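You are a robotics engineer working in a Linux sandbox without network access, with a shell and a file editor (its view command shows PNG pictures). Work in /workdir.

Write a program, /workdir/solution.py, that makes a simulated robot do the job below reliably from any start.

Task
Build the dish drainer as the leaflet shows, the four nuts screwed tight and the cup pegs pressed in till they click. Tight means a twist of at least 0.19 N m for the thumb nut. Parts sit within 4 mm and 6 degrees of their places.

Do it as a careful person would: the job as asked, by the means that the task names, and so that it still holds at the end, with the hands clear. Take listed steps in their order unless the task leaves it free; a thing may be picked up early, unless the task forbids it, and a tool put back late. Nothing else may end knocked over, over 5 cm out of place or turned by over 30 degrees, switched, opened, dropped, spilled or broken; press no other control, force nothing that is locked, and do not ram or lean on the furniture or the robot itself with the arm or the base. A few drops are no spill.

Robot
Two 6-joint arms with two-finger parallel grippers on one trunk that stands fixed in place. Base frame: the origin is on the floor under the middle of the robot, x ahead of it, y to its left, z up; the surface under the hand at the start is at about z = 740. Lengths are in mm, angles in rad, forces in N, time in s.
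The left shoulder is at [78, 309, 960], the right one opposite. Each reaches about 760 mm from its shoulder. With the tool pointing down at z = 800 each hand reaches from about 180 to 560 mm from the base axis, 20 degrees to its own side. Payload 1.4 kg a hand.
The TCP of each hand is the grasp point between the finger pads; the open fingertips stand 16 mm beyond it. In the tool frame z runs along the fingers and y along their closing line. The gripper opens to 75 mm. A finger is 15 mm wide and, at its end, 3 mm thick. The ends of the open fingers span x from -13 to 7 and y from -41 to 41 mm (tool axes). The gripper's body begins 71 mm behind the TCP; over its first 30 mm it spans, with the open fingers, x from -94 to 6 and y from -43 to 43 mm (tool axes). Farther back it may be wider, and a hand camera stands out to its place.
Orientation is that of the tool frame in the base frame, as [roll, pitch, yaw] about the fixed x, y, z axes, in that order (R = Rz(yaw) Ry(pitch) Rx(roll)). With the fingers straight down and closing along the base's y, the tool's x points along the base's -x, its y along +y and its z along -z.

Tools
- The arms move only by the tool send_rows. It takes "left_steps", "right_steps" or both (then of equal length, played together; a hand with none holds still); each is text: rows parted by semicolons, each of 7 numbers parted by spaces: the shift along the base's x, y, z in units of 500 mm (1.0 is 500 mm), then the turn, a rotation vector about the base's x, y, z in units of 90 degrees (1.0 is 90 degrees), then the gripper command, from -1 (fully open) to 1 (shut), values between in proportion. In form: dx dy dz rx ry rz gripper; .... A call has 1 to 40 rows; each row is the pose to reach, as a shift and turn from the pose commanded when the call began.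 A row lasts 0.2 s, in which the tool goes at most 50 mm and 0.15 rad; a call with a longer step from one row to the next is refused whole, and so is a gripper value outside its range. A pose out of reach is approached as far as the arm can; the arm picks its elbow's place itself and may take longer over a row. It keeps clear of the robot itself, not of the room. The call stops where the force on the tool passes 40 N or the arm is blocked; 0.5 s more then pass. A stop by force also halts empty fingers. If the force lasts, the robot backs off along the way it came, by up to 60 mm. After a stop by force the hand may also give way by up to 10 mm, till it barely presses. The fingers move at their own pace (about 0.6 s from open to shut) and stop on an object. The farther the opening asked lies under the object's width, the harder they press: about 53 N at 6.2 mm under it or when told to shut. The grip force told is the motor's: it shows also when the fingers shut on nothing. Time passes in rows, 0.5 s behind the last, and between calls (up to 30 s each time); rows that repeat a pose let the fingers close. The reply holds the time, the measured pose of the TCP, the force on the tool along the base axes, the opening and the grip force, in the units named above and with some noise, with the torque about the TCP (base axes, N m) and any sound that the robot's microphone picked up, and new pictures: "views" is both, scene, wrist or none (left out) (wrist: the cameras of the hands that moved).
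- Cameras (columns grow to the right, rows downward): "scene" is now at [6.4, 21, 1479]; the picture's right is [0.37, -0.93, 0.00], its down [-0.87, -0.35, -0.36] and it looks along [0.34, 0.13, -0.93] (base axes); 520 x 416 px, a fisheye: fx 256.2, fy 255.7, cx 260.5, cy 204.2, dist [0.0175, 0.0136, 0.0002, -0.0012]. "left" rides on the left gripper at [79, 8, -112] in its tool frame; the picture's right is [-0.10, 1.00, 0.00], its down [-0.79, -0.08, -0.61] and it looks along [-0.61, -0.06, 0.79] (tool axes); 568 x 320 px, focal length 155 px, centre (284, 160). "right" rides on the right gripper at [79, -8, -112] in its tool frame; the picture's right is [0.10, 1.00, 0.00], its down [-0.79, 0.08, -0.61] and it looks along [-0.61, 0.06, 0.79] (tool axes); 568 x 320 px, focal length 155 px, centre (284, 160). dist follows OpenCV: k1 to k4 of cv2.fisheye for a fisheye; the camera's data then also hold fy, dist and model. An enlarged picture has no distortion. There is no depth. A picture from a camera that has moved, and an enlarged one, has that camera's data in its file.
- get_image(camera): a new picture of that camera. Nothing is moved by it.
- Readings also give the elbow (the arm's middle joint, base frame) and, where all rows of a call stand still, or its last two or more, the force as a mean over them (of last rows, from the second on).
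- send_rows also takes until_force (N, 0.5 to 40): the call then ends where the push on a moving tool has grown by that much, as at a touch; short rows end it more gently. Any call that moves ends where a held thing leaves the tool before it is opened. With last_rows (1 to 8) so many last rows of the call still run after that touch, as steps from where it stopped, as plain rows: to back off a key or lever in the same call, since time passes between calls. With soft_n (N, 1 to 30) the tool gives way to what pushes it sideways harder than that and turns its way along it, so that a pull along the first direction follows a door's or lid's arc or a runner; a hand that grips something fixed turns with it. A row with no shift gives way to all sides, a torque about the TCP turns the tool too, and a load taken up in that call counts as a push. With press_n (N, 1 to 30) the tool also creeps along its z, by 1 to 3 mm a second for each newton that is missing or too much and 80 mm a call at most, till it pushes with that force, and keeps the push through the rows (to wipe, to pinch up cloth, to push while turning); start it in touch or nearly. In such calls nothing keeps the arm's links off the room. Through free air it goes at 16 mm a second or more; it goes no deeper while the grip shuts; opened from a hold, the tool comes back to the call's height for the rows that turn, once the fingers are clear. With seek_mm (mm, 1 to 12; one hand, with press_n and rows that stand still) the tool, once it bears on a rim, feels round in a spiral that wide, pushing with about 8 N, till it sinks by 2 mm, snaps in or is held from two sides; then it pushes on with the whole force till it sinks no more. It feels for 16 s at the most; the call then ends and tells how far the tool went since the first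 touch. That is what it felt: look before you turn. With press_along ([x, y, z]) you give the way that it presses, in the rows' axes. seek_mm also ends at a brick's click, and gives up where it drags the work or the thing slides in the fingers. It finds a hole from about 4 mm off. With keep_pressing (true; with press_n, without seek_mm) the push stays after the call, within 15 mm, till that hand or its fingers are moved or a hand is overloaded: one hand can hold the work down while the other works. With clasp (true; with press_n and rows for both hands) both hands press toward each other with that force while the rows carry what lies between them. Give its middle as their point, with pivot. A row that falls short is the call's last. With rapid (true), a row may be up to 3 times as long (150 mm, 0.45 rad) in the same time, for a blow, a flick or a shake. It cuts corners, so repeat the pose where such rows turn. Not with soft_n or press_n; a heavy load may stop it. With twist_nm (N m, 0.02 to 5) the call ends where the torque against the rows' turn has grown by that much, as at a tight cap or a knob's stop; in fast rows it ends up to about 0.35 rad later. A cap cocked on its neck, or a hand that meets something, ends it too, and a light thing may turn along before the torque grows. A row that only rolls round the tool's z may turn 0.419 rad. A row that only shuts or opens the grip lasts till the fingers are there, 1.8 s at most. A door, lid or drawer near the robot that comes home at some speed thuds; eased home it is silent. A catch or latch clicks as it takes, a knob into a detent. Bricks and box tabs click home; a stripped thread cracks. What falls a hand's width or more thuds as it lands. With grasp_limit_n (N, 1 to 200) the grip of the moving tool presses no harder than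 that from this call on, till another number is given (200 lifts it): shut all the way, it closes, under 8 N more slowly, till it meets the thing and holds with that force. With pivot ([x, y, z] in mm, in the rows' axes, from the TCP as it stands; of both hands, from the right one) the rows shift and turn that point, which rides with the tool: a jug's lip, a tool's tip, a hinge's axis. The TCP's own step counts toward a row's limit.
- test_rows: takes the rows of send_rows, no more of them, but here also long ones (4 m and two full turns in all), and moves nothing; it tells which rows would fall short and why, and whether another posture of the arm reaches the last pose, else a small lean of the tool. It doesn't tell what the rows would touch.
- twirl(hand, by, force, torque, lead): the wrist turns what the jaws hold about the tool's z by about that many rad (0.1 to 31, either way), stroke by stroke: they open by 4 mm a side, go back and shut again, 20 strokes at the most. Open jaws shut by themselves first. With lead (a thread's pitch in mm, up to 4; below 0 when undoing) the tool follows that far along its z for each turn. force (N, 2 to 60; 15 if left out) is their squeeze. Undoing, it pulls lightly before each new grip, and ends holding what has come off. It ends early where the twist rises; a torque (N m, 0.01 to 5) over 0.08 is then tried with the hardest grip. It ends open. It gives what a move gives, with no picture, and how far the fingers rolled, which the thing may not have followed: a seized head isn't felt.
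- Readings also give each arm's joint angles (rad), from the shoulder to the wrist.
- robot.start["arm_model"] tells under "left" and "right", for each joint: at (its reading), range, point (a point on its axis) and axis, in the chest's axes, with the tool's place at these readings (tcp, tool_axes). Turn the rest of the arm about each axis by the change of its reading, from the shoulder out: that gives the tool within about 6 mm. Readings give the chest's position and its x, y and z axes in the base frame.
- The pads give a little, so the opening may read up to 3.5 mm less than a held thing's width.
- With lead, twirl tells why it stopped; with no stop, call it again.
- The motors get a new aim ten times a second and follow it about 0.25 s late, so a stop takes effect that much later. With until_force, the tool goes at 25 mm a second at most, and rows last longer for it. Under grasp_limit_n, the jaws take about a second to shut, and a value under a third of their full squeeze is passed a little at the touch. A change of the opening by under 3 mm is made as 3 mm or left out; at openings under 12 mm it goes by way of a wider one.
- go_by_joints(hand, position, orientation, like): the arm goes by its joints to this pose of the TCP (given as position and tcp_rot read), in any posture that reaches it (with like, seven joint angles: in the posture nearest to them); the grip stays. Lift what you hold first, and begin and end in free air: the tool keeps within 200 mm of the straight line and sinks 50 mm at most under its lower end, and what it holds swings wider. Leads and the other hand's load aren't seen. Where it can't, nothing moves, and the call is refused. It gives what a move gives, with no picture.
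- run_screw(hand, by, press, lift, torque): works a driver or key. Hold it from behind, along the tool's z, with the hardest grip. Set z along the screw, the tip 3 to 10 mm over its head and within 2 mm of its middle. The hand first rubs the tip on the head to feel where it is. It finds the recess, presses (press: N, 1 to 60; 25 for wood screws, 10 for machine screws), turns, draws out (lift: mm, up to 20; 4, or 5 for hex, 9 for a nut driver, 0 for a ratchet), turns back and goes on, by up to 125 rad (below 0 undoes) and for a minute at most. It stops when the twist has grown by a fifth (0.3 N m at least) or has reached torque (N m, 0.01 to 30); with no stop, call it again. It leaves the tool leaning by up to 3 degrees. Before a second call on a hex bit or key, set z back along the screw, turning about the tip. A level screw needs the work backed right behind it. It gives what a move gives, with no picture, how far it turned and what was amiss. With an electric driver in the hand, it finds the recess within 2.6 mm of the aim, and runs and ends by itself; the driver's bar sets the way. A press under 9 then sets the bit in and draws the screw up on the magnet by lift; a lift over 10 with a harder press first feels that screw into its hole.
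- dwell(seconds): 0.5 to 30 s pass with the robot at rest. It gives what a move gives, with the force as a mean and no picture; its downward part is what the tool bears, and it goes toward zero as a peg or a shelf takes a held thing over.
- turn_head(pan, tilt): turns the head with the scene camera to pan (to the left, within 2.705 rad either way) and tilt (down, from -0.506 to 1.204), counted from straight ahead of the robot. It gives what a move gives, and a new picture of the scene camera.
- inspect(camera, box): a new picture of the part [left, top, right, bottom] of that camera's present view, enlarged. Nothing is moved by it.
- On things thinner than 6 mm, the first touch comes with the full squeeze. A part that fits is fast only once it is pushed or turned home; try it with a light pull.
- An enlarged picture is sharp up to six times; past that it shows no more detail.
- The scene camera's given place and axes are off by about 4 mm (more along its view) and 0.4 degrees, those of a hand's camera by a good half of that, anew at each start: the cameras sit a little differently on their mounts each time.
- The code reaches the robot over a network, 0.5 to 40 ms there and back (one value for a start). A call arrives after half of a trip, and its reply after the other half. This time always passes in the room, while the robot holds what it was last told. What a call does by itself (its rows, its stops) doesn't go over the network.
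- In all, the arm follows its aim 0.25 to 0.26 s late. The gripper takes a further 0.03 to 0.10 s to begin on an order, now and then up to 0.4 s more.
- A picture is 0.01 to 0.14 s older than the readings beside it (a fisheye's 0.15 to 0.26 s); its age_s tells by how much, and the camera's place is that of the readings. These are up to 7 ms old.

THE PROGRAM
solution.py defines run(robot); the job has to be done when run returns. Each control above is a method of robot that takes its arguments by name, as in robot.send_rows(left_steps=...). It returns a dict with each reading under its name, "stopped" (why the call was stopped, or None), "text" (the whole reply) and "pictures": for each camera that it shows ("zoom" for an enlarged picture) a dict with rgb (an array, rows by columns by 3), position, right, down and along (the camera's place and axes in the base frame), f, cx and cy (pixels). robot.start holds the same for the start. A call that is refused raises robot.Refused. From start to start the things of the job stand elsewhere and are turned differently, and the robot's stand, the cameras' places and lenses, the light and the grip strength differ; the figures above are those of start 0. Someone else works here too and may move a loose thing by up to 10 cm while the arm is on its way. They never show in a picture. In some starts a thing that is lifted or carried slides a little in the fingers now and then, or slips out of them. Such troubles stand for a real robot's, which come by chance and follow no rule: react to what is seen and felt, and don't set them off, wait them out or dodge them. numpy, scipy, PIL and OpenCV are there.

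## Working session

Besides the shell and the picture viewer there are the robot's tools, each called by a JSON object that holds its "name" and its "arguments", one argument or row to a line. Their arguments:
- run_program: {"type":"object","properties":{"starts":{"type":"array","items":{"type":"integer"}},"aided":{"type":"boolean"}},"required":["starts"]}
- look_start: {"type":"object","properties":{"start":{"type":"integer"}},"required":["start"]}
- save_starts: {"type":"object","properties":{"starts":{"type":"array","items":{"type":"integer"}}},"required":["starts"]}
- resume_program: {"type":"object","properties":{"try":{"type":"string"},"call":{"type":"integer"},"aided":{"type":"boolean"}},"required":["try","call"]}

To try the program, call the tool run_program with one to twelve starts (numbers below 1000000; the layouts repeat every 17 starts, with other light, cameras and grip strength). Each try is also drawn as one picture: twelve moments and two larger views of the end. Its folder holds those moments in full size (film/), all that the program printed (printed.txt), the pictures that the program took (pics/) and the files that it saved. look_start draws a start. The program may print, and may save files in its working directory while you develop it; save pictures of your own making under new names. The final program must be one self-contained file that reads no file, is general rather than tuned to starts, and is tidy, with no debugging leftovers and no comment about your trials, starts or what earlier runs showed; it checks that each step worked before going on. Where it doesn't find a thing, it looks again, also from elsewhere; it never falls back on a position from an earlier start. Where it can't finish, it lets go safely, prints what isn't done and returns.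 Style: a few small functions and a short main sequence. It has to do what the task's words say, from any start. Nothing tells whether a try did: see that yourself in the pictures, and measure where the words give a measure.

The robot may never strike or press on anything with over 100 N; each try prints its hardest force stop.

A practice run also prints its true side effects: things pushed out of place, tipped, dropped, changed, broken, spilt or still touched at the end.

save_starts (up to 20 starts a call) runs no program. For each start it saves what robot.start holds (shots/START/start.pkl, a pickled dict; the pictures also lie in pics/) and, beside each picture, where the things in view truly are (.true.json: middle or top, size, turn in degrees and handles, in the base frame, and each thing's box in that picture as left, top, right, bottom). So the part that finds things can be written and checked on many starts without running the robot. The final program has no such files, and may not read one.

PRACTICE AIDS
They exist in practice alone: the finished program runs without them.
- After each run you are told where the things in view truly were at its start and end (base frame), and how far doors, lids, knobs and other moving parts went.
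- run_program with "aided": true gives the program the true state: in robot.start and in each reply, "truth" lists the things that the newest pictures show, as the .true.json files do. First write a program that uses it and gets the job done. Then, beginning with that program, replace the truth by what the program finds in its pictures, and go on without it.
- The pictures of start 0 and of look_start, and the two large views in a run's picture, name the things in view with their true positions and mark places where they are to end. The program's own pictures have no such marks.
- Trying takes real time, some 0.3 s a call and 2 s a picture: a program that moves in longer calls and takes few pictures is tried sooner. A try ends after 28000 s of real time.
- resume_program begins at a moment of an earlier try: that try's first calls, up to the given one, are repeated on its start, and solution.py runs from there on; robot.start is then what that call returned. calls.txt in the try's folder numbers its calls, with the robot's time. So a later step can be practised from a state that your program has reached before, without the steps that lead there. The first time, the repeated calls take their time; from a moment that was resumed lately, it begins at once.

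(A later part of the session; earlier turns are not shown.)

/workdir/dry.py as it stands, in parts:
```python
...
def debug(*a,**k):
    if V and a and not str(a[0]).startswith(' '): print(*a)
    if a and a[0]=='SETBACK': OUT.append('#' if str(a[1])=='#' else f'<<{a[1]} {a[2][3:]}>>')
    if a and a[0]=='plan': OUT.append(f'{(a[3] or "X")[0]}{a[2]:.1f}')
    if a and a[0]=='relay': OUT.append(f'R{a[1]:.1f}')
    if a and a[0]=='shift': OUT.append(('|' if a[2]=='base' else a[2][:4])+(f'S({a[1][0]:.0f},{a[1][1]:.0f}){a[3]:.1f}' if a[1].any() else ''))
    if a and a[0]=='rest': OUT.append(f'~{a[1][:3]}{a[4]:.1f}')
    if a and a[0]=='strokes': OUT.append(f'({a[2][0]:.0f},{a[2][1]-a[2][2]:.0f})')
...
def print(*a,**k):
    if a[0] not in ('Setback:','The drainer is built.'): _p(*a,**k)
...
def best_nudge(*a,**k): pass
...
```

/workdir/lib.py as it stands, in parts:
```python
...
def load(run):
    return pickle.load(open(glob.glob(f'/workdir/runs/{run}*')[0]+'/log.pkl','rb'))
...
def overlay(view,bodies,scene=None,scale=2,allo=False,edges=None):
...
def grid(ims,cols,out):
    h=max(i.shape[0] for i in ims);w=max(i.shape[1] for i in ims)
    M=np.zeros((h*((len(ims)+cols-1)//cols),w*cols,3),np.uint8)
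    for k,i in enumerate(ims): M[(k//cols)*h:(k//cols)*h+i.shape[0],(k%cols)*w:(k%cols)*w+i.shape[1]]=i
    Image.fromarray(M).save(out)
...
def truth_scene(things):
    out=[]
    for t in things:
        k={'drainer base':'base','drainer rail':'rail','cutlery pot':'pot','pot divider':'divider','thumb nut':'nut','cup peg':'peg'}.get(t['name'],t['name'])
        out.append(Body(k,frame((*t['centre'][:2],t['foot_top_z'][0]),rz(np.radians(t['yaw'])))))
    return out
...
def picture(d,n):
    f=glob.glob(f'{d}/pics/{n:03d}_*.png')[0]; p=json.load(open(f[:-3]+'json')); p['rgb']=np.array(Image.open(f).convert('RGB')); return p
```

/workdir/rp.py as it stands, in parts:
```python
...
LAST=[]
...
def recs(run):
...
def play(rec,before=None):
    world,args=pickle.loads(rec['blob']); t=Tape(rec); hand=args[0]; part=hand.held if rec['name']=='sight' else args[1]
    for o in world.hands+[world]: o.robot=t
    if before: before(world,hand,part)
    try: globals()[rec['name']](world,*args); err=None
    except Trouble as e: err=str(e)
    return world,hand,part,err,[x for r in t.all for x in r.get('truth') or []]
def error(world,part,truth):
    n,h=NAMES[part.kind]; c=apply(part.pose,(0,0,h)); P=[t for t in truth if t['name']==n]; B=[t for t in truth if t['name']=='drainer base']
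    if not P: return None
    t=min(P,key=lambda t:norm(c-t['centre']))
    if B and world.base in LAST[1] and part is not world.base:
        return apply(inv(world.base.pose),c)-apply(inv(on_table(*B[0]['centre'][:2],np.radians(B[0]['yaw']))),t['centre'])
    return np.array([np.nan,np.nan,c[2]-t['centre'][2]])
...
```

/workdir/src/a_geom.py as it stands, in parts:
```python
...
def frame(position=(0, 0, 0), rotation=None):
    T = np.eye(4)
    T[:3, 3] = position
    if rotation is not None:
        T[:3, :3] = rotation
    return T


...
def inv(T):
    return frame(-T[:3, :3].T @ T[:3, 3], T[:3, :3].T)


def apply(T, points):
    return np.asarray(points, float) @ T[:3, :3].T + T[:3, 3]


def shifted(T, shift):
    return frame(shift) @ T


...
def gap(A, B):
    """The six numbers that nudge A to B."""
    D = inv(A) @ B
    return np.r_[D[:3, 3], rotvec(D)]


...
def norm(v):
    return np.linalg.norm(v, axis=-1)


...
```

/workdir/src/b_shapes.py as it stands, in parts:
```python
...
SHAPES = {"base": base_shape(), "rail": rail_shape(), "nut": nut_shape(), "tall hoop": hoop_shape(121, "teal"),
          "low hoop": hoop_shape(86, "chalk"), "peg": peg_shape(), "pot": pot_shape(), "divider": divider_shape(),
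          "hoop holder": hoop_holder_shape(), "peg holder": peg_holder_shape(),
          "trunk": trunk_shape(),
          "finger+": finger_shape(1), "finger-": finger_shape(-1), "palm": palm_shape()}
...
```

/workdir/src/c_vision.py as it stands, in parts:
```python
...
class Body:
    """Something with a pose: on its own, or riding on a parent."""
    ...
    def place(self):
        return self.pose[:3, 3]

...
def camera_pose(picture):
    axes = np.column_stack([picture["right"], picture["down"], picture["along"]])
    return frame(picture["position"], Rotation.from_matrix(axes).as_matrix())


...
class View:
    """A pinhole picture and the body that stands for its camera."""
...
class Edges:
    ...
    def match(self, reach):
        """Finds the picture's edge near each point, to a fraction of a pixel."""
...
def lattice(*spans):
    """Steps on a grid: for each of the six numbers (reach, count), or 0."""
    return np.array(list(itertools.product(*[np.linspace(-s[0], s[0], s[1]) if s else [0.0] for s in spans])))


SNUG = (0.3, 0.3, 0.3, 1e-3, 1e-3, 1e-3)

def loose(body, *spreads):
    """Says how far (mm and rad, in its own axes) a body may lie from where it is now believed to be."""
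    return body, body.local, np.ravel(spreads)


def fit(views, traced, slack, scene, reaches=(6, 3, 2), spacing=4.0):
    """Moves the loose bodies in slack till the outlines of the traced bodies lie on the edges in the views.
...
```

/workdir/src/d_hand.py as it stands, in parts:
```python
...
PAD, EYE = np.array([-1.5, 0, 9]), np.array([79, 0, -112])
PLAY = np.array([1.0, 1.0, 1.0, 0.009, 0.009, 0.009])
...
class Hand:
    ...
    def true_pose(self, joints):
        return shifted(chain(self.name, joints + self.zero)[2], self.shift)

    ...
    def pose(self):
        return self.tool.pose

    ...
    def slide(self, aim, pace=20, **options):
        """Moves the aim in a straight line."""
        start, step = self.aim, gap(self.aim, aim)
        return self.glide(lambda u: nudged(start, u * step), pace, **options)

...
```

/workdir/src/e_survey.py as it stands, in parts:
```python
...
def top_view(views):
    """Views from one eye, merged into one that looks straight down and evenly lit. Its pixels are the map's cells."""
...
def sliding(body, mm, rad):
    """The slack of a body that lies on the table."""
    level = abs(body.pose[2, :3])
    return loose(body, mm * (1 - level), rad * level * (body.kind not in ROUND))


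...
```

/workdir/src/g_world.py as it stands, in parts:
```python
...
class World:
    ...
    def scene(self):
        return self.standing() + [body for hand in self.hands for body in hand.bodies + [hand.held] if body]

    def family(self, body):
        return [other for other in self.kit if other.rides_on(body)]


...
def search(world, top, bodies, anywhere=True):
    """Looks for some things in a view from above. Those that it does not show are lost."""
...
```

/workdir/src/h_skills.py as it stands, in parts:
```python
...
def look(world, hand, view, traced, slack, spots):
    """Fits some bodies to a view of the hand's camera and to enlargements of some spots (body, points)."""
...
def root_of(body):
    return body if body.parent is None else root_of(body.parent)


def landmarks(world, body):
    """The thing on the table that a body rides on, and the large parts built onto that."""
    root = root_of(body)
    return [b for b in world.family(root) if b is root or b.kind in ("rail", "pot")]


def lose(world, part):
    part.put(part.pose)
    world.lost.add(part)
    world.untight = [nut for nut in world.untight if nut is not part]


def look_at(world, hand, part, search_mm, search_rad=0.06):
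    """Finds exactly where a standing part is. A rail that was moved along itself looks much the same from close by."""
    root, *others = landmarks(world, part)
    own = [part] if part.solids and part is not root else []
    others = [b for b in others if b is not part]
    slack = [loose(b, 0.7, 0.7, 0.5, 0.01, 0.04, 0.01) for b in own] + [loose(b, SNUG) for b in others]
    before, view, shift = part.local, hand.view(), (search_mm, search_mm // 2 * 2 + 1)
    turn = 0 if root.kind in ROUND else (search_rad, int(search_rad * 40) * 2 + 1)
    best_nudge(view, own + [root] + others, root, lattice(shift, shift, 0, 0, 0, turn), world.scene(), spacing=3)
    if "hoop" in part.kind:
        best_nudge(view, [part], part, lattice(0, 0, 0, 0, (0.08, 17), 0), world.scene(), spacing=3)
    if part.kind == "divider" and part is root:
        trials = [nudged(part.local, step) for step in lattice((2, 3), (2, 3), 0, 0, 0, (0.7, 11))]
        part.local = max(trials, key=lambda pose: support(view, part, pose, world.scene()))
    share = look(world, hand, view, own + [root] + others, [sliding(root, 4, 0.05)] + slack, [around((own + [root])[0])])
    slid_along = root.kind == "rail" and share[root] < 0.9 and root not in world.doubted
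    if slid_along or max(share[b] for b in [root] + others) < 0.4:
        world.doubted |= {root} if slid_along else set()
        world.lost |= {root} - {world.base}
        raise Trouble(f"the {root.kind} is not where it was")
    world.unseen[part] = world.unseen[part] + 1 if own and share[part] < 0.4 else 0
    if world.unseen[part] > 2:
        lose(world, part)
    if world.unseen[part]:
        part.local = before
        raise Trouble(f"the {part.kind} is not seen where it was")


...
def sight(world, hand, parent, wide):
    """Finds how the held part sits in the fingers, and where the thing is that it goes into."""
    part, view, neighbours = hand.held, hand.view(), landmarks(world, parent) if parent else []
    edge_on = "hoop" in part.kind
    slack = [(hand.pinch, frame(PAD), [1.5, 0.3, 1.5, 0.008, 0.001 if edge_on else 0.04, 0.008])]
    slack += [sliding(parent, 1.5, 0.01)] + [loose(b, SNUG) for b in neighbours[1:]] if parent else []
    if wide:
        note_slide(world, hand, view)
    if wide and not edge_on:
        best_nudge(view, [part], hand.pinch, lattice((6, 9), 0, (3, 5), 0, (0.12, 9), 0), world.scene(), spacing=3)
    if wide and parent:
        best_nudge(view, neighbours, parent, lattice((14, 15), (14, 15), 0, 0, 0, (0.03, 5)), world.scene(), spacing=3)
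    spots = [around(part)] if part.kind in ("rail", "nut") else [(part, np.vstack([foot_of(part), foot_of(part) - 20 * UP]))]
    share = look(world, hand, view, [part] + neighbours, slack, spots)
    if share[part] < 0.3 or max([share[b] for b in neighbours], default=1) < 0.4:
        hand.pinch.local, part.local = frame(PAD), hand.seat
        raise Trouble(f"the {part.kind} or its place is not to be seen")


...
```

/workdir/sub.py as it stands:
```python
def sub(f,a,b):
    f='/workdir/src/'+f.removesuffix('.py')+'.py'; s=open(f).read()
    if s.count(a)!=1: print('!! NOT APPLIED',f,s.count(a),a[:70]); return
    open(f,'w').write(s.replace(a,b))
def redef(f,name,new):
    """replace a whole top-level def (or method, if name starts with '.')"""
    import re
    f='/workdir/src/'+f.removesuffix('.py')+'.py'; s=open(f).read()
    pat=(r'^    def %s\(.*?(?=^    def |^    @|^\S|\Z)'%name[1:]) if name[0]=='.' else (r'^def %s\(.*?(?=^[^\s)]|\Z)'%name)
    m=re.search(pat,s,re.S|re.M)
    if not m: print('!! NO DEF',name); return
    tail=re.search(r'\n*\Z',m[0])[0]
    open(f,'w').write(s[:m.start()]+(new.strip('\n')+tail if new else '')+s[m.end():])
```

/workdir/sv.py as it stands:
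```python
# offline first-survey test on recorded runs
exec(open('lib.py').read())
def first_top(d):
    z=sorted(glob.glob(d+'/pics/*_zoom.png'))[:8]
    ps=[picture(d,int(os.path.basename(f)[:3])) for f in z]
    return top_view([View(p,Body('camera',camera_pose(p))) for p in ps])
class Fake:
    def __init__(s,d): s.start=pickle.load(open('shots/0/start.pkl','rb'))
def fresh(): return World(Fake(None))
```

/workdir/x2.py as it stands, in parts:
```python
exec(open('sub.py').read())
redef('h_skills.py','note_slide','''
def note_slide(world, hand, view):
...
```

View /workdir/v/a.png

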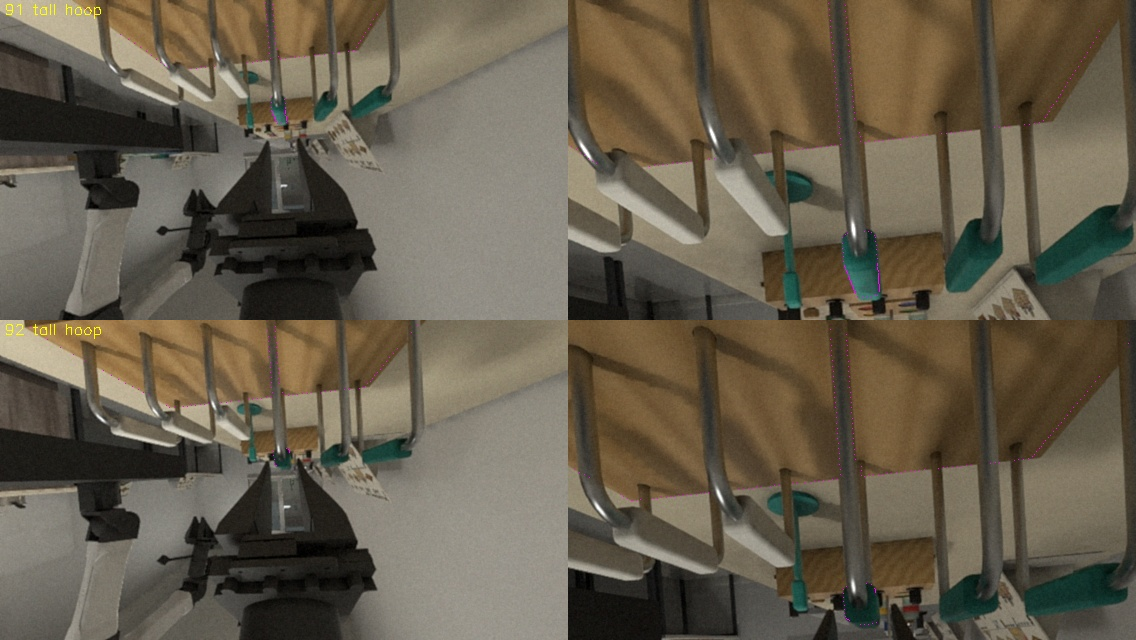

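```bash
cd /workdir && cat > t40.py <<'P'
import re,glob,sys,numpy as np
np.set_printoptions(precision=1,suppress=True,linewidth=200)
rows=[]
for f in sorted(glob.glob('runs/05[2348]_*/debug.txt')):
    t=open(f).read()
    for seg in re.split(r'\nplan ',t)[1:]:
        kind=re.match(r'(\w+(?: hoop)?)',seg)[1]
        E=[np.array(m.split(),float) for m in re.findall(r'TRUE %s held .* rel \[(.*)\]'%kind,seg)]
        n=len(re.findall('seated',seg))
        if E and n: rows.append((kind,f.split('/')[1],n,E[0],E[-1],re.search(r'\[s(\d+)',seg)[1]))
for kind in ('rail','nut','tall hoop','low hoop','peg','pot','divider'):
    R=[r for r in rows if r[0]==kind]
    if not R: continue
    F=np.array([r[3] for r in R]); L=np.array([r[4] for r in R])
    print(kind,len(R),'tries',np.bincount([r[2] for r in R]),'first sd',F.std(0),'last sd',L.std(0),'p95',np.percentile(np.linalg.norm(F[:,:2],axis=1),[50,90,97]))
    for r in R:
        if np.linalg.norm(r[3][:2])>5.5 or np.linalg.norm(r[4][:2])>4.5 or r[2]>3: print('    ',*r[1:])
P
python t40.py
```

```text
rail 97 tries [ 0 88  4  1  0  3  0  1] first sd [10.4  1.   1. ] last sd [10.3  0.9  1.2] p95 [0.9 2.3 5.5]
     052_start52 5 [-0.8  0.1  0.9] [-1.8 -0.2  0.2] 24
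     052_start54 1 [-3.9 -4.7 -0.6] [ 0.8 -0.4  0.8] 8
     053_start88 5 [-4.2 -6.9 -0.1] [3.4 0.9 0.3] 8
     053_start94 7 [101.3  -0.2   0.6] [100.6   0.7  -6. ] 6
     054_start110 5 [4.4 2.4 0.8] [-3.5  2.9  1.3] 14
nut 189 tries [  0   0 178   7   1   1   0   1   0   0   1] first sd [1.9 1.2 1.5] last sd [1.1 1.2 0.6] p95 [1.8 3.3 5.4]
     052_start53 5 [-4.4  1.2  1.4] [-5.2  0.8 -0.7] 36
     053_start85 2 [-5.4 -3.2  3.8] [ 0.3 -0.2 -0.4] 55
     053_start88 2 [-7.4 -3.3 -4.3] [ 0.2  1.  -1. ] 81
     053_start91 2 [5.4 2.8 2.1] [ 1.8  1.8 -0.2] 73
     054_start116 4 [-2.4 -0.5  1.5] [-0.9  1.1 -0.5] 68
     054_start118 7 [-0.5  0.1 -2.9] [3.6 1.4 0.9] 79
     054_start128 10 [-1.4  0.8 -5.9] [-0.5  2.5 -7.3] 67
     058_start139 2 [-6.6 -3.1 -3.7] [-7.9 -5.  -4.8] 66
     058_start141 3 [ 6.6 -1.5  6.1] [ 1.2 -1.1 -1. ] 50
     058_start150 3 [ 1.1  2.4 -0.9] [ -5.7 -11.4   0.5] 73
tall hoop 124 tries [  0 116   7   0   0   1] first sd [0.5 1.4 1. ] last sd [0.5 1.5 0.9] p95 [0.9 1.9 2.6]
     058_start144 5 [-0.5  9.2 -0.9] [ 1.1 13.2 -0.9] 91
low hoop 120 tries [  0 118   1   1] first sd [0.6 0.8 0.9] last sd [0.5 0.7 1. ] p95 [0.8 1.6 2. ]
peg 119 tries [  0 111   4   2   0   2] first sd [188.7  88.2  16.3] last sd [188.6  87.7   4. ] p95 [ 68.6 391.7 431.5]
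     052_start51 1 [389.2 -68.8  35.3] [386.4 -68.4   8.8] 131
     052_start51 1 [324.3 -70.   35.5] [321.6 -68.3  10.2] 138
     052_start52 1 [-68.3  -0.4  32.2] [-66.4  -0.4   5.2] 163
     052_start52 1 [-131.4   -2.    31.1] [-132.6   -0.4    6.5] 170
     052_start53 1 [-70.8  -0.1  30.4] [-66.1   0.1   5.9] 166
     052_start53 1 [-134.3   -1.8   32.1] [-131.8    0.4    6.4] 173
     052_start54 5 [-102.3  291.7   39.3] [-98.6 287.3   7.1] 144
     052_start54 1 [-35.9 291.8  40.7] [-33.5 287.5   8.6] 169
     052_start56 1 [ 440.3 -117.1   41.1] [ 438.1 -116.    11. ] 139
     052_start56 2 [-62.5  -4.5  32. ] [-65.3   0.7   4.3] 153
     052_start59 1 [-63.4   1.4  33.4] [-65.7   0.5   4.6] 135
     052_start61 1 [412.2 -30.1  35.2] [411.5 -28.7   9.5] 134
     052_start61 1 [346.4 -31.4  36.5] [346.5 -29.7   9.9] 141
     052_start62 1 [-64.9  -2.4  33.7] [-65.    0.4   5.6] 150
     052_start62 1 [-130.1   -0.8   33. ] [-130.9    0.4    5.2] 157
     052_start65 1 [-65.    0.7  32.4] [-66.7   0.7   6.3] 158
     052_start65 1 [-130.6    0.3   31. ] [-131.7    0.6    5.1] 165
     052_start67 1 [356.3 -69.6  36.3] [353.2 -67.5   9.5] 143
     052_start67 1 [287.1 -70.3  37.8] [287.9 -67.8  10. ] 150
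     052_start78 1 [-65.2  -1.7  34.2] [-65.8   0.7   5.3] 143
     052_start78 1 [-132.4    0.3   31.7] [-131.9    0.8    5.7] 150
     053_start100 1 [-43.2 266.9  39.1] [-43.2 271.1  10.8] 141
     053_start100 1 [62.5 -4.9 32.3] [65.9 -1.9  7. ] 156
     053_start85 1 [ 381.  -111.1   38.4] [ 381.2 -109.6   11.4] 125
     053_start85 1 [ 316.7 -113.    36.5] [ 316.5 -109.3   11. ] 132
     053_start88 3 [-156.6  281.6   38.1] [-159.3  280.2   11.5] 153
     053_start88 1 [-95.1 280.1  38.9] [-92.7 279.8  10.8] 169
     053_start89 1 [354.1 -79.2  37.4] [357.4 -76.8   9.3] 131
     053_start89 1 [289.4 -79.   37.5] [292.5 -76.8   8.2] 138
     053_start91 2 [65.5  2.8 31.7] [66.4  2.   8.4] 137
     053_start91 1 [127.3   2.2  32. ] [131.2   1.    6. ] 148
     053_start92 1 [390.9 -17.9  33.9] [391.7 -14.8   9.7] 126
     053_start92 1 [326.  -17.2  37.2] [326.8 -14.7   9.8] 133
     053_start96 1 [ 407.5 -143.3   36.1] [ 405.1 -142.7   10.6] 140
     053_start96 1 [ 342.7 -145.7   36.5] [ 340.  -143.6   10. ] 147
     053_start97 1 [ 368.5 -175.4   36. ] [ 366.6 -171.3    9.6] 135
     053_start97 1 [-63.1  -0.9  30.2] [-66.3   0.3   5.6] 149
     053_start98 1 [389.  -85.3  35.2] [388.2 -83.6   8.5] 123
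     053_start98 1 [324.1 -84.8  35.9] [323.7 -82.4   8.6] 130
     054_start103 1 [-65.2  -4.7  32. ] [-65.1  -0.1   6.2] 135
     054_start103 1 [-130.5   -4.3   29.4] [-131.2   -0.1    7. ] 142
     054_start104 1 [-67.3  -2.   32.2] [-63.9   0.4   5.9] 142
     054_start104 1 [-129.    -3.    33.5] [-130.1    0.6    7. ] 149
     054_start105 1 [-161.6  304.5   38.2] [-168.9  304.3   10.5] 156
     054_start105 1 [-104.8  300.7   39.9] [-102.4  303.5   11. ] 164
     054_start107 1 [427.5 -75.5  33.8] [430.5 -73.6  10.5] 130
     054_start107 1 [-68.6  -0.8  33.6] [-65.4   0.1   6.3] 144
     054_start110 1 [-65.   -1.8  37.4] [-67.    0.4   8.9] 158
     054_start110 1 [-130.1   -3.4   33.3] [-130.8    0.3    4.8] 165
     054_start111 1 [-66.5   0.8  32.8] [-64.4   0.3   6.3] 137
     054_start111 1 [-131.5    1.6   31.5] [-130.8    0.2    6.8] 144
     054_start112 1 [-64.3  -0.9  31.7] [-64.8  -0.6   6.2] 135
     054_start112 1 [-129.2    0.6   31.6] [-130.6   -0.7    5.9] 142
     054_start113 1 [ 407.9 -139.6   36.8] [ 405.7 -139.8   11. ] 146
     054_start113 1 [ 340.8 -139.4   37.4] [ 341.  -139.9    9.7] 153
     054_start115 1 [ 372.8 -125.6   37.7] [ 373.5 -125.7    9.2] 120
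     054_start115 1 [ 308.4 -125.2   36. ] [ 308.1 -125.7    8.8] 127
     054_start116 1 [341.8 -22.6  35.3] [340.9 -21.5  11.1] 158
     054_start116 1 [275.9 -25.4  35.9] [275.9 -21.7  10.5] 165
     054_start118 5 [373.4 -72.5  35.4] [373.5 -70.3  12.5] 170
     054_start118 1 [307.4 -74.9  36.2] [308.2 -72.3  10.9] 199
     058_start136 1 [-65.6  -1.4  32.5] [-65.   -0.1   5.1] 141
     058_start136 1 [-132.4   -0.5   31.3] [-131.    -0.1    5. ] 148
     058_start137 1 [313.5 -81.9  35.6] [314.5 -80.7  11.6] 134
     058_start137 1 [249.  -84.4  37.5] [249.4 -80.9  10.7] 141
     058_start138 1 [-67.7  -0.2  33. ] [-65.6  -0.2   7. ] 144
     058_start138 1 [-131.7   -1.9   31.7] [-131.3   -0.5    7.5] 151
     058_start141 1 [427.8 -95.4  34.9] [430.9 -94.7  10.7] 132
     058_start141 1 [-67.8   0.   32.5] [-65.4  -0.5   7.2] 146
     058_start144 1 [-62.6   0.   32.2] [-66.1   0.    4.4] 160
     058_start144 1 [-130.5    1.7   34.7] [-131.7    0.1    4.2] 167
     058_start146 1 [-64.4  -2.8  33. ] [-64.5  -0.5   5.9] 136
     058_start146 1 [-128.6   -0.9   33. ] [-130.1   -0.2    5.4] 143
     058_start147 1 [ 403.5 -141.1   37.5] [ 401.7 -139.2   10. ] 143
     058_start147 1 [ 338.  -141.4   36.6] [ 336.  -139.4   10.2] 150
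     058_start149 1 [ 354.  -147.6   37.8] [ 355.3 -145.4    8.5] 119
     058_start149 1 [ 291.5 -147.    37.1] [ 289.6 -146.8    9. ] 126
     058_start152 2 [347.3 -26.7  34.2] [344.5 -27.1  12.5] 128
     058_start152 1 [282.2 -27.6  37.7] [279.9 -27.9  10.5] 139
pot 38 tries [ 0 38] first sd [1.1 0.9 1.8] last sd [1.1 0.7 1.7] p95 [1.  2.5 2.7]
divider 37 tries [ 0 37] first sd [1.2 1.2 1.4] last sd [1.1 1.  1. ] p95 [1.3 2.6 2.9]
```

```bash
cd /workdir && cat > t41.py <<'P'
exec(open('lib.py').read()); exec(open('rp.py').read())
R=[r for r in recs('058_start144') if r['shot'] in (91,92,93,96)]
ims=[]
for r in R[:2]:
    w,h,p,err,T=play(r); views=LAST[0]
    rel=lambda:apply(inv(h.pose),p.pose[:3,3]+p.pose[:3,:3]@(0,0,116))
    print(r['shot'],rel(),gap(frame(p.local[:3,3]),p.local)*K, gap(h.true_pose(h.joints),h.pose)*K)
    root=root_of(p); fam=w.family(root)
    ims.append(np.hstack([overlay(v,fam,w.scene(),1) for v in views]))
    sl=[loose(h.wrist,3*PLAY),sliding(root,8,.05)]+[loose(b,.7,.7,.5,.01,.04,.01) for b in fam[1:]]
    s,_=fit(views,fam,sl,w.scene(),(9,7,5,3,2)); print('   all',rel(),[round(v,2) for v in s.values()],gap(h.true_pose(h.joints),h.pose)*K)
    ims.append(np.hstack([overlay(v,fam,w.scene(),1) for v in views]))
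grid(ims,1,'v/a.png')
P
python t41.py
```

```text
91 [19.04 -1.66 44.85] [ 0.    0.    0.    0.92 -4.01 -1.67] [ 1.38  0.87  0.85 -4.52  3.12  6.64]
   all [21.16 -0.73 36.83] [np.float64(0.97), np.float64(0.1), np.float64(0.53), np.float64(0.71), np.float64(0.91), np.float64(0.85), np.float64(0.89)] [ 4.04 -0.08  1.75  0.07 18.49  1.71]
92 [ 3.3   0.65 14.78] [ 0.    0.    0.    1.78 -6.91 -2.06] [ 2.8   0.23  1.64 -1.41  6.06  7.77]
   all [6.   1.85 8.14] [np.float64(1.0), np.float64(0.1), np.float64(0.35), np.float64(0.63), np.float64(0.78), np.float64(0.81), np.float64(0.87)] [ 4.74 -0.92  2.05  4.73 19.54  2.38]
```

View /workdir/v/a.png

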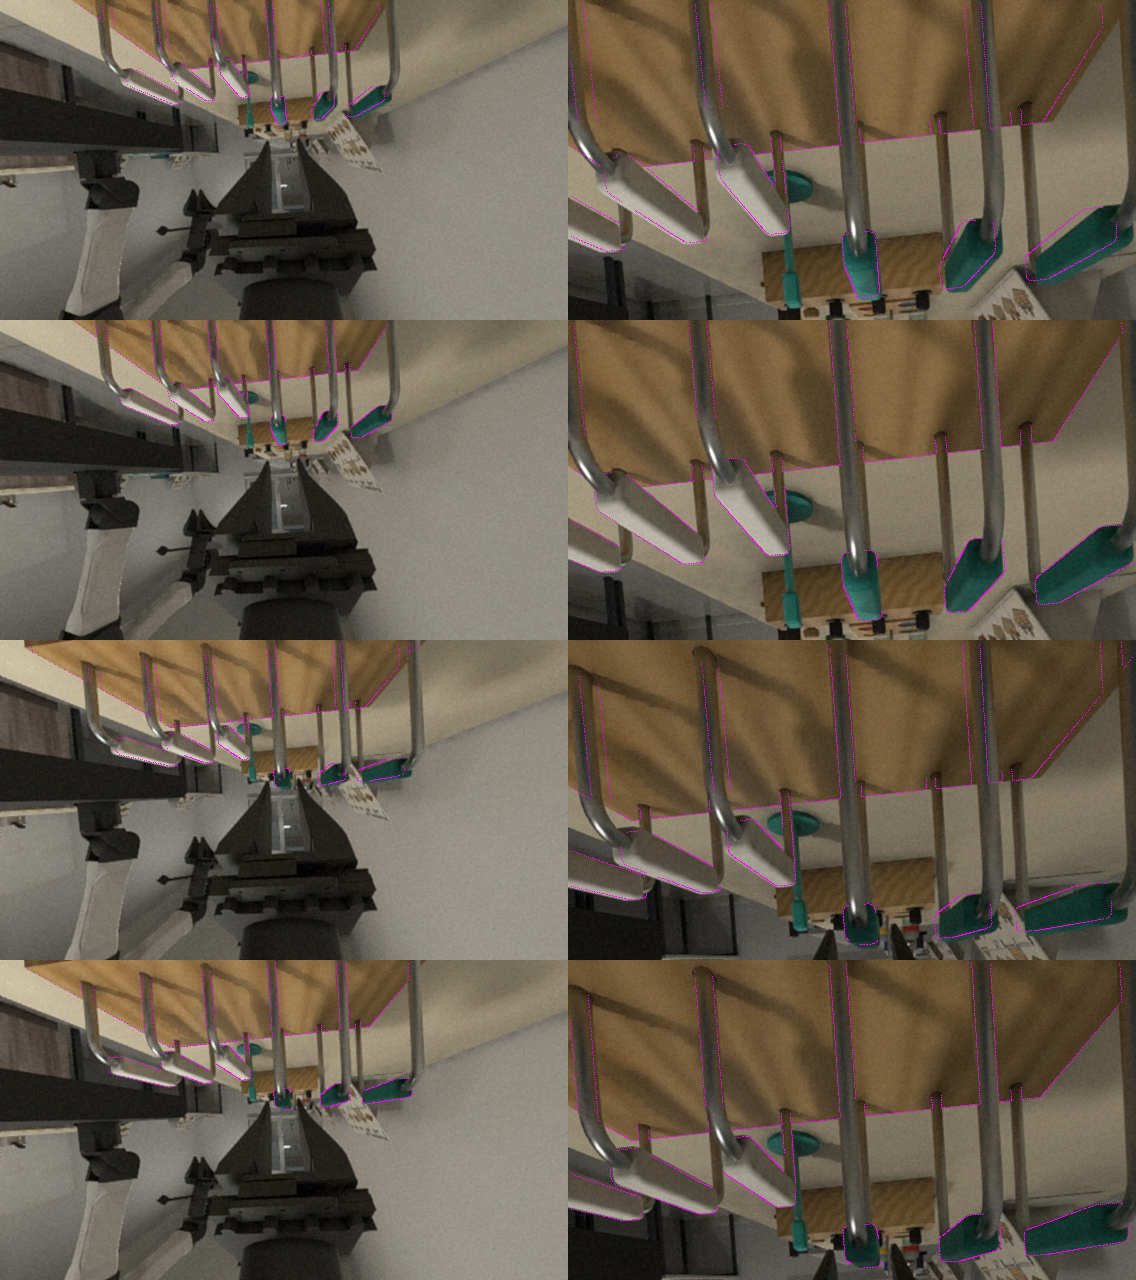

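```bash
cd /workdir && cp -r src bak_058 && python - <<'P'
exec(open('sub.py').read())
redef('h_skills','landmarks','''
def landmarks(world, body):
    """The thing on the table that a body rides on, and what else stands on that; of the drainer, only the large parts."""
    root = root_of(body)
    return [b for b in world.family(root) if b is root or root is not world.base or b.kind in ("rail", "pot")]


def standing_slack(body):
    """Hoops and pegs can lean in their holes."""
    return loose(body, SNUG + {"hoop": (0, 0, 0, 0, 0.04, 0), "peg": (0, 0, 0, 0.02, 0.02, 0)}.get(body.kind.split()[-1], np.zeros(6)))
''')
sub('c_vision','SNUG = (0.3, 0.3, 0.3, 1e-3, 1e-3, 1e-3)','SNUG = np.array([0.3, 0.3, 0.3, 1e-3, 1e-3, 1e-3])')
sub('h_skills','for b in own] + [loose(b, SNUG) for b in others]','for b in own] + [standing_slack(b) for b in others]')
sub('h_skills','[loose(b, SNUG) for b in neighbours[1:]]','[standing_slack(b) for b in neighbours[1:]]')
P
cat > t42.py <<'P'
exec(open('lib.py').read()); exec(open('rp.py').read())
new=landmarks
def old(world, body):
    root = root_of(body)
    return [b for b in world.family(root) if b is root or b.kind in ("rail", "pot")]
import time
D=[]
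for run in sys.argv[1:]:
    A=recs(run)
    for i,r in enumerate(A[:-1]):
        if r['name']=='look_at' and r['parent'] and 'holder' in r['parent'] and A[i+1]['name']=='sight':
            out=[]
            for landmarks in (old,new):
                t=time.time(); w,h,p,err,T=play(r); out.append(inv(h.pose)@p.pose); dt=time.time()-t
            d=gap(out[0],out[1])[:3]
            # reference: the held part's seat as later seen, corrected by the truth
            j=i+1
            w2,h2,p2,err2,T2=play(A[j]); e=error(w2,p2,T2)
            ref=None
            if e is not None and 'hoop' in p.kind and np.isfinite(e).all():
                true=shifted(p2.pose,-w2.base.pose[:3,:3]@e); ref=apply(inv(h2.pose@h2.seat_ if 0 else h2.pose@frame(PAD)@h2.seat@frame((0,0,50))),apply(true,(0,0,50)))
            D.append((d,ref))
            if norm(d)>2 or err or (ref is not None and abs(ref[1])>3.5): print(run,r['shot'],p.kind,'new-old',d,'true-planned',ref,err,'%.1fs'%dt,flush=True)
X=np.array([np.r_[d,ref] for d,ref in D if ref is not None]); print(len(X),'sd old y,z',X[:,4:].std(0),'sd new',(X[:,4:]-X[:,1:3]).std(0),'mean',X.mean(0))
P
(python t42.py $(ls runs | grep -E '^058') > o1.txt 2>&1 &) ; python t42.py $(ls runs | grep -E '^054' | head -9) > o2.txt 2>&1; sleep 20; cat o1.txt o2.txt
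```

```text
058_start144 92 tall hoop new-old [1.38 4.94 1.59] true-planned [ 0.49 -9.31  0.7 ] None 0.7s
54 sd old y,z [1.66 1.43] sd new [2.23 1.42] mean [ 0.08 -0.01  0.09 -0.09  0.29 -0.37]
54 sd old y,z [1.16 1.79] sd new [1.22 1.82] mean [ 0.06 -0.06  0.06  0.13  0.52 -0.6 ]
```

```bash
cd /workdir && cat > t41.py <<'P'
exec(open('lib.py').read()); exec(open('rp.py').read())
R=[r for r in recs('058_start144') if r['shot'] in (91,92,93,96)]
keep={}
def before(w,h,p):
    if keep:
        for a,b in zip(w.kit,keep['w'].kit): a.local=b.local
        h.play=keep['h'].play
for r in R[:2]:
    w,h,p,err,T=play(r,before); keep.update(w=w,h=h)
    print(r['shot'],apply(inv(h.pose),p.pose[:3,3]+p.pose[:3,:3]@(0,0,116)),gap(h.true_pose(h.joints),h.pose)*K)
P
python t41.py
cat > t43.py <<'P'
exec(open('sv.py').read())
ims=[]
for run in ['058_start145','058_start139','058_start150','054_start128']:
    top=first_top('runs/'+run); tr=Body('trunk',np.eye(4))
    ims.append(overlay(top,[tr],None,1,True)[330:])
grid(ims,1,'v/a.png')
P
python t43.py
```

```text
91 [21.19 -0.75 37.03] [ 4.66 -0.16  0.62  0.91 18.86  3.15]
92 [6.16 1.85 8.05] [ 5.53 -0.34  0.85  1.74 21.54  1.56]
```

View /workdir/v/a.png

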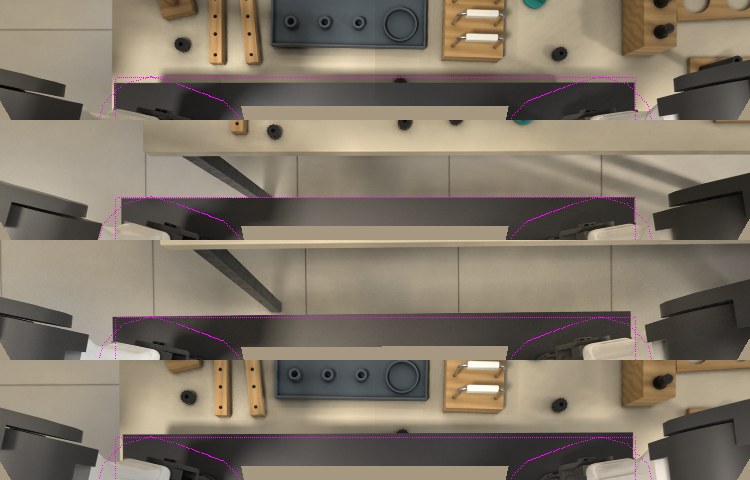

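```bash
cd /workdir && ls shots | head -30 | tr '\n' ' '; ls shots/3 shots/3/pics; cat > t44.py <<'P'
exec(open('sv.py').read())
SHAPES['trunk'][-1].traced=True
out=[]
for d in sorted(glob.glob('runs/05[2348]_*'))[int(sys.argv[1])::2]:
    s=int(d.split('start')[1]); z=sorted(glob.glob(d+'/pics/*_zoom.png'))[:8]
    ps=[picture(d,int(os.path.basename(f)[:3])) for f in z]; eye=Body('eye',np.eye(4))
    views=[View(p,Body('camera',camera_pose(p),eye)) for p in ps]; top=top_view(views)
    plate=Body('trunk',np.eye(4))
    best_nudge(top,[plate],plate,lattice((16,17),(16,17),0,0,0,0),[plate],spacing=2)
    sh,_=fit([top],[plate],[loose(plate,7,7,8,0,0,.007)],[plate],(4,3,2),2)
    T=json.load(open(glob.glob(f'shots/{s%17}/pics/*scene*.true.json')[0])); T=T if isinstance(T,list) else T['things']
    true=[b for b in truth_scene(T) if b.kind in('base','nut','pot')]
    E=[]
    for k in (0,1):
        e=[]
        for b in true:
            c=Body(b.kind,b.local); sc=[c]
            best_nudge(top,[c],c,lattice((14,15),(14,15),0,0,0,0),sc,spacing=2); q,_=fit([top],[c],[sliding(c,8,.05)],sc,(3,2,2),2)
            if q[c]>.5 and b.place[0]>220: e.append((c.place-b.place)[:2])
        E.append(np.array(e))
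        eye.local=inv(plate.local); top=top_view(views)
    out.append((gap(np.eye(4),plate.local),E)); 
pickle.dump(out,open(f'o{sys.argv[1]}.pkl','wb'))
P
python t44.py 0 & python t44.py 1; wait; python - <<'P'
import pickle,numpy as np
np.set_printoptions(precision=2,suppress=True)
O=pickle.load(open('/workdir/o0.pkl','rb'))+pickle.load(open('/workdir/o1.pkl','rb'))
G=np.array([o[0] for o in O])*[1,1,1,1e3,1e3,1e3]; print(len(G),G.mean(0),G.std(0))
for k in (0,1):
    E=np.vstack([o[1][k] for o in O]); M=np.array([o[1][k].mean(0) for o in O]); print(E.mean(0),E.std(0),M.std(0),abs(M).max(0),np.percentile(np.linalg.norm(E,axis=1),[50,90,99]))
P
```

```text
0 1 10 11 12 13 14 15 16 2 3 4 5 6 7 8 9 shots/3:
pics
start.pkl

shots/3/pics:
000_left.json
000_left.png
000_left.true.json
000_right.json
000_right.png
000_right.true.json
000_scene.json
000_scene.png
000_scene.true.json
48 [ 1.86 -0.43 -1.33 -0.    0.    0.71] [3.98 3.4  1.99 0.   0.   4.13]
[0.3  0.03] [4.69 4.22] [4.47 3.9 ] [10.39 10.94] [ 4.96  9.75 15.8 ]
[-0.92  0.07] [2.34 4.26] [1.83 3.92] [5.42 7.39] [ 4.61  7.23 10.38]
```

```bash
cd /workdir && python - <<'P'
import pickle,numpy as np
np.set_printoptions(precision=2,suppress=True)
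O=pickle.load(open('/workdir/o0.pkl','rb'))+pickle.load(open('/workdir/o1.pkl','rb'))
G=np.array([o[0] for o in O])*[1,1,1,1e3,1e3,1e3]; M=np.array([o[1][0].mean(0) for o in O])
A=np.c_[G[:,[0,1,2,5]],np.ones(len(G))]
for k in (0,1):
    c,*_=np.linalg.lstsq(A,M[:,k],rcond=None); print(c,(M[:,k]-A@c).std())
print(np.c_[G[:,[1,2,5]],M[:,1]][:14])
P
```

```text
[ 1.04 -0.05  0.3   0.1  -1.36] 1.7071004401409755
[0.03 0.31 0.47 0.39 0.41] 3.1983067637357405
[[-0.19  1.33 -3.19 -2.41]
 [-0.68 -0.78  4.09  4.71]
 [-2.42 -5.01  2.86 -1.28]
 [-0.73 -0.63  1.02  3.5 ]
 [-5.44 -1.53 -0.98 -1.79]
 [-2.26 -5.35  2.13 -1.91]
 [-5.28 -0.79  1.15  1.38]
 [-6.16 -1.74  5.47  2.05]
 [ 4.45 -1.35  1.33  4.36]
 [-1.2   0.64 -3.44  2.49]
 [ 0.24 -1.88 -4.83 -2.34]
 [-1.29  0.23 -0.44 -1.96]
 [-4.97 -1.23  3.04 -5.98]
 [ 4.37 -0.45  5.93  1.41]]
```

```bash
cd /workdir && sed -i "s/^SHAPES\['trunk'\]\[-1\].traced=True/SHAPES['trunk']=[Solid(corners((-200,166.3),(-446,446),PLATE_Z),'robot')]/; s/fit(\[top\],\[plate\],\[loose(plate,7,7,8,0,0,.007)\],\[plate\],(4,3,2),2)/fit([top],[plate],[loose(plate,7,7,8,0,0,.007)],[plate],(6,4,3,2),1)/" t44.py && (python t44.py 0 & python t44.py 1; wait); python - <<'P'
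import pickle,numpy as np
np.set_printoptions(precision=2,suppress=True)
O=pickle.load(open('/workdir/o0.pkl','rb'))+pickle.load(open('/workdir/o1.pkl','rb'))
G=np.array([o[0] for o in O])*[1,1,1,1e3,1e3,1e3]; print(len(G),G.mean(0),G.std(0))
for k in (0,1):
    E=np.vstack([o[1][k] for o in O]); M=np.array([o[1][k].mean(0) for o in O]); print(E.mean(0),E.std(0),M.std(0),abs(M).max(0),np.percentile(np.linalg.norm(E,axis=1),[50,90,99]))
M=np.array([o[1][0].mean(0) for o in O]); A=np.c_[G[:,[0,1,2,5]],np.ones(len(G))]
for k in (0,1):
    c,*_=np.linalg.lstsq(A,M[:,k],rcond=None); print(c,(M[:,k]-A@c).std())
P
```

```text
48 [ 0.25  0.23  0.07 -0.   -0.    0.73] [4.1  3.63 3.46 0.   0.   4.16]
[0.3  0.03] [4.69 4.22] [4.47 3.9 ] [10.39 10.94] [ 4.96  9.75 15.8 ]
[-0.05 -0.56] [1.57 1.39] [1.18 1.01] [4.17 6.15] [1.12 2.78 8.42]
[ 1.13  0.02  0.61  0.08 -0.1 ] 1.230843543935809
[ 0.02  0.93 -0.04  0.44 -0.54] 1.048233886991949
```

```bash
cd /workdir && cat > t45.py <<'P'
import re,glob,sys,numpy as np
np.set_printoptions(precision=1,suppress=True,linewidth=200)
A=[];B=[]
for f in sorted(glob.glob('runs/05[2348]_*/debug.txt')):
    t=open(f).read()
    for m in re.finditer(r'lower (\S+) \d (\S+);\n[^\n]*slide[^\n]*\n[^\n]*look[^\n]*\n[^\n]*\n  TRUE nut held .* rel \[(.*)\]\n  seated (\d) \S+ \[(.*)\]',t):
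        e=np.array(m[3].split(),float); s=np.array(m[5].split(),float)
        (A if m[4]=='6' else B).append((s[2]-e[2],s[2],float(m[2]),float(m[1])))
for X in (A,B):
    X=np.array(X); print(len(X),'true',np.percentile(X[:,0],[0,2,10,25,50,75,90,98,100]),'\n   seen',np.percentile(X[:,1],[0,2,10,25,50,75,90,98,100]),'\n   force',np.percentile(X[:,2],[0,2,10,25,50,75,90,98,100]))
    for lo,hi in((-9,3),(3,6),(6,9),(9,40)):
        k=(X[:,2]>lo)&(X[:,2]<=hi); print('    ',lo,hi,k.sum(),np.percentile(X[k,0],[0,10,50,90,100]))
P
python t45.py; grep -h -A7 -m1 press runs/058_start14[169]/debug.txt | cut -c1-90
```

```text
190 true [ 5.  6.  6.  6.  6.  6.  6.  6. 11.] 
   seen [ 1.6  3.7  5.2  6.   6.9  7.6  8.2  9.1 13.8] 
   force [ 1.6  2.3  3.7  4.8  6.   6.9  8.2 10.6 12.6]
     -9 3 11 [ 6.  6.  6.  6. 11.]
     3 6 88 [5.  6.  6.  6.  6.1]
     6 9 81 [6. 6. 6. 6. 6.]
     9 40 10 [ 6.  6.  6. 11. 11.]
213 true [-1.   0.   0.   0.   0.   0.   1.6  9.8 11. ] 
   seen [-1.4 -1.3 -1.  -0.8 -0.7 -0.5  3.2  5.7  8.7] 
   force [-2.8  1.3  3.3  4.5  6.1  7.5  8.9 10.9 13.5]
     -9 3 15 [0. 0. 0. 6. 6.]
     3 6 87 [ 0.   0.   0.   2.5 10. ]
     6 9 91 [-1.  0.  0.  0. 11.]
     9 40 20 [ 0.   0.   0.   0.9 11. ]
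  press [ 0.4 -0.2 -1.1] [-1.9  3.6  8.8] False
  press [ 0.2 -0.1 -1.9] [-3.3  3.9  9.4] False
  press [ 0.5 -0.2 -2.4] [-2.2  3.4 12.8] False
HEARD ['heard: snap']
  press [ 0.2 -0.1 -5.9] [ 0.1  0.3 10.6] True
  look {'peg': 0.98, 'base': 0.78, 'rail': 0.7} wrist:[ 0.   0.2  1.1  1.7 -1.1  1. ] base
   [s138 c1414]
  TRUE peg stand [-117.  -430.8    3.9] tilt 0  rel [430.2 -94.8   3.9]
--
  press [-0.8 -0.4 -1.3] [ 0.  -2.5 10.5] False
  press [-0.3 -0.1 -1.9] [-1.3 -0.6 11.6] False
  press [-0.6  0.1 -4.1] [-0.5  0.5 11.1] False
HEARD ['heard: snap']
  press [-1.4 -0.5 -6. ] [ 1.2 -3.2 10.9] True
  look {'peg': 0.98, 'base': 0.94, 'rail': 0.9} wrist:[ 0.1 -0.   0.9  4.  -0.7 -0.2] base
   [s135 c1366]
  TRUE peg stand [-5.6 -1.2 -0.1] tilt 1  rel [ 0.2 -0.7 -0.1]
--
  press [-0.  -0.5 -1.2] [-1.8  1.7  8.5] False
  press [-0.1 -0.1 -2.1] [-1.3  0.7 10.4] False
  press [-0.3 -0.2 -2.7] [ 1.1 -2.3 12. ] False
HEARD ['heard: snap']
  press [-0.5 -0.6 -5.1] [-2.8  2.6  8.5] True
  look {'peg': 0.97, 'base': 0.96, 'rail': 0.9} wrist:[ 0.1 -0.1  0.8 -0.2  1.6 -1. ] base
   [s125 c1321]
  TRUE peg stand [-119.9 -362.6    3.9] tilt 0  rel [ 354.3 -145.6    3.9]
```

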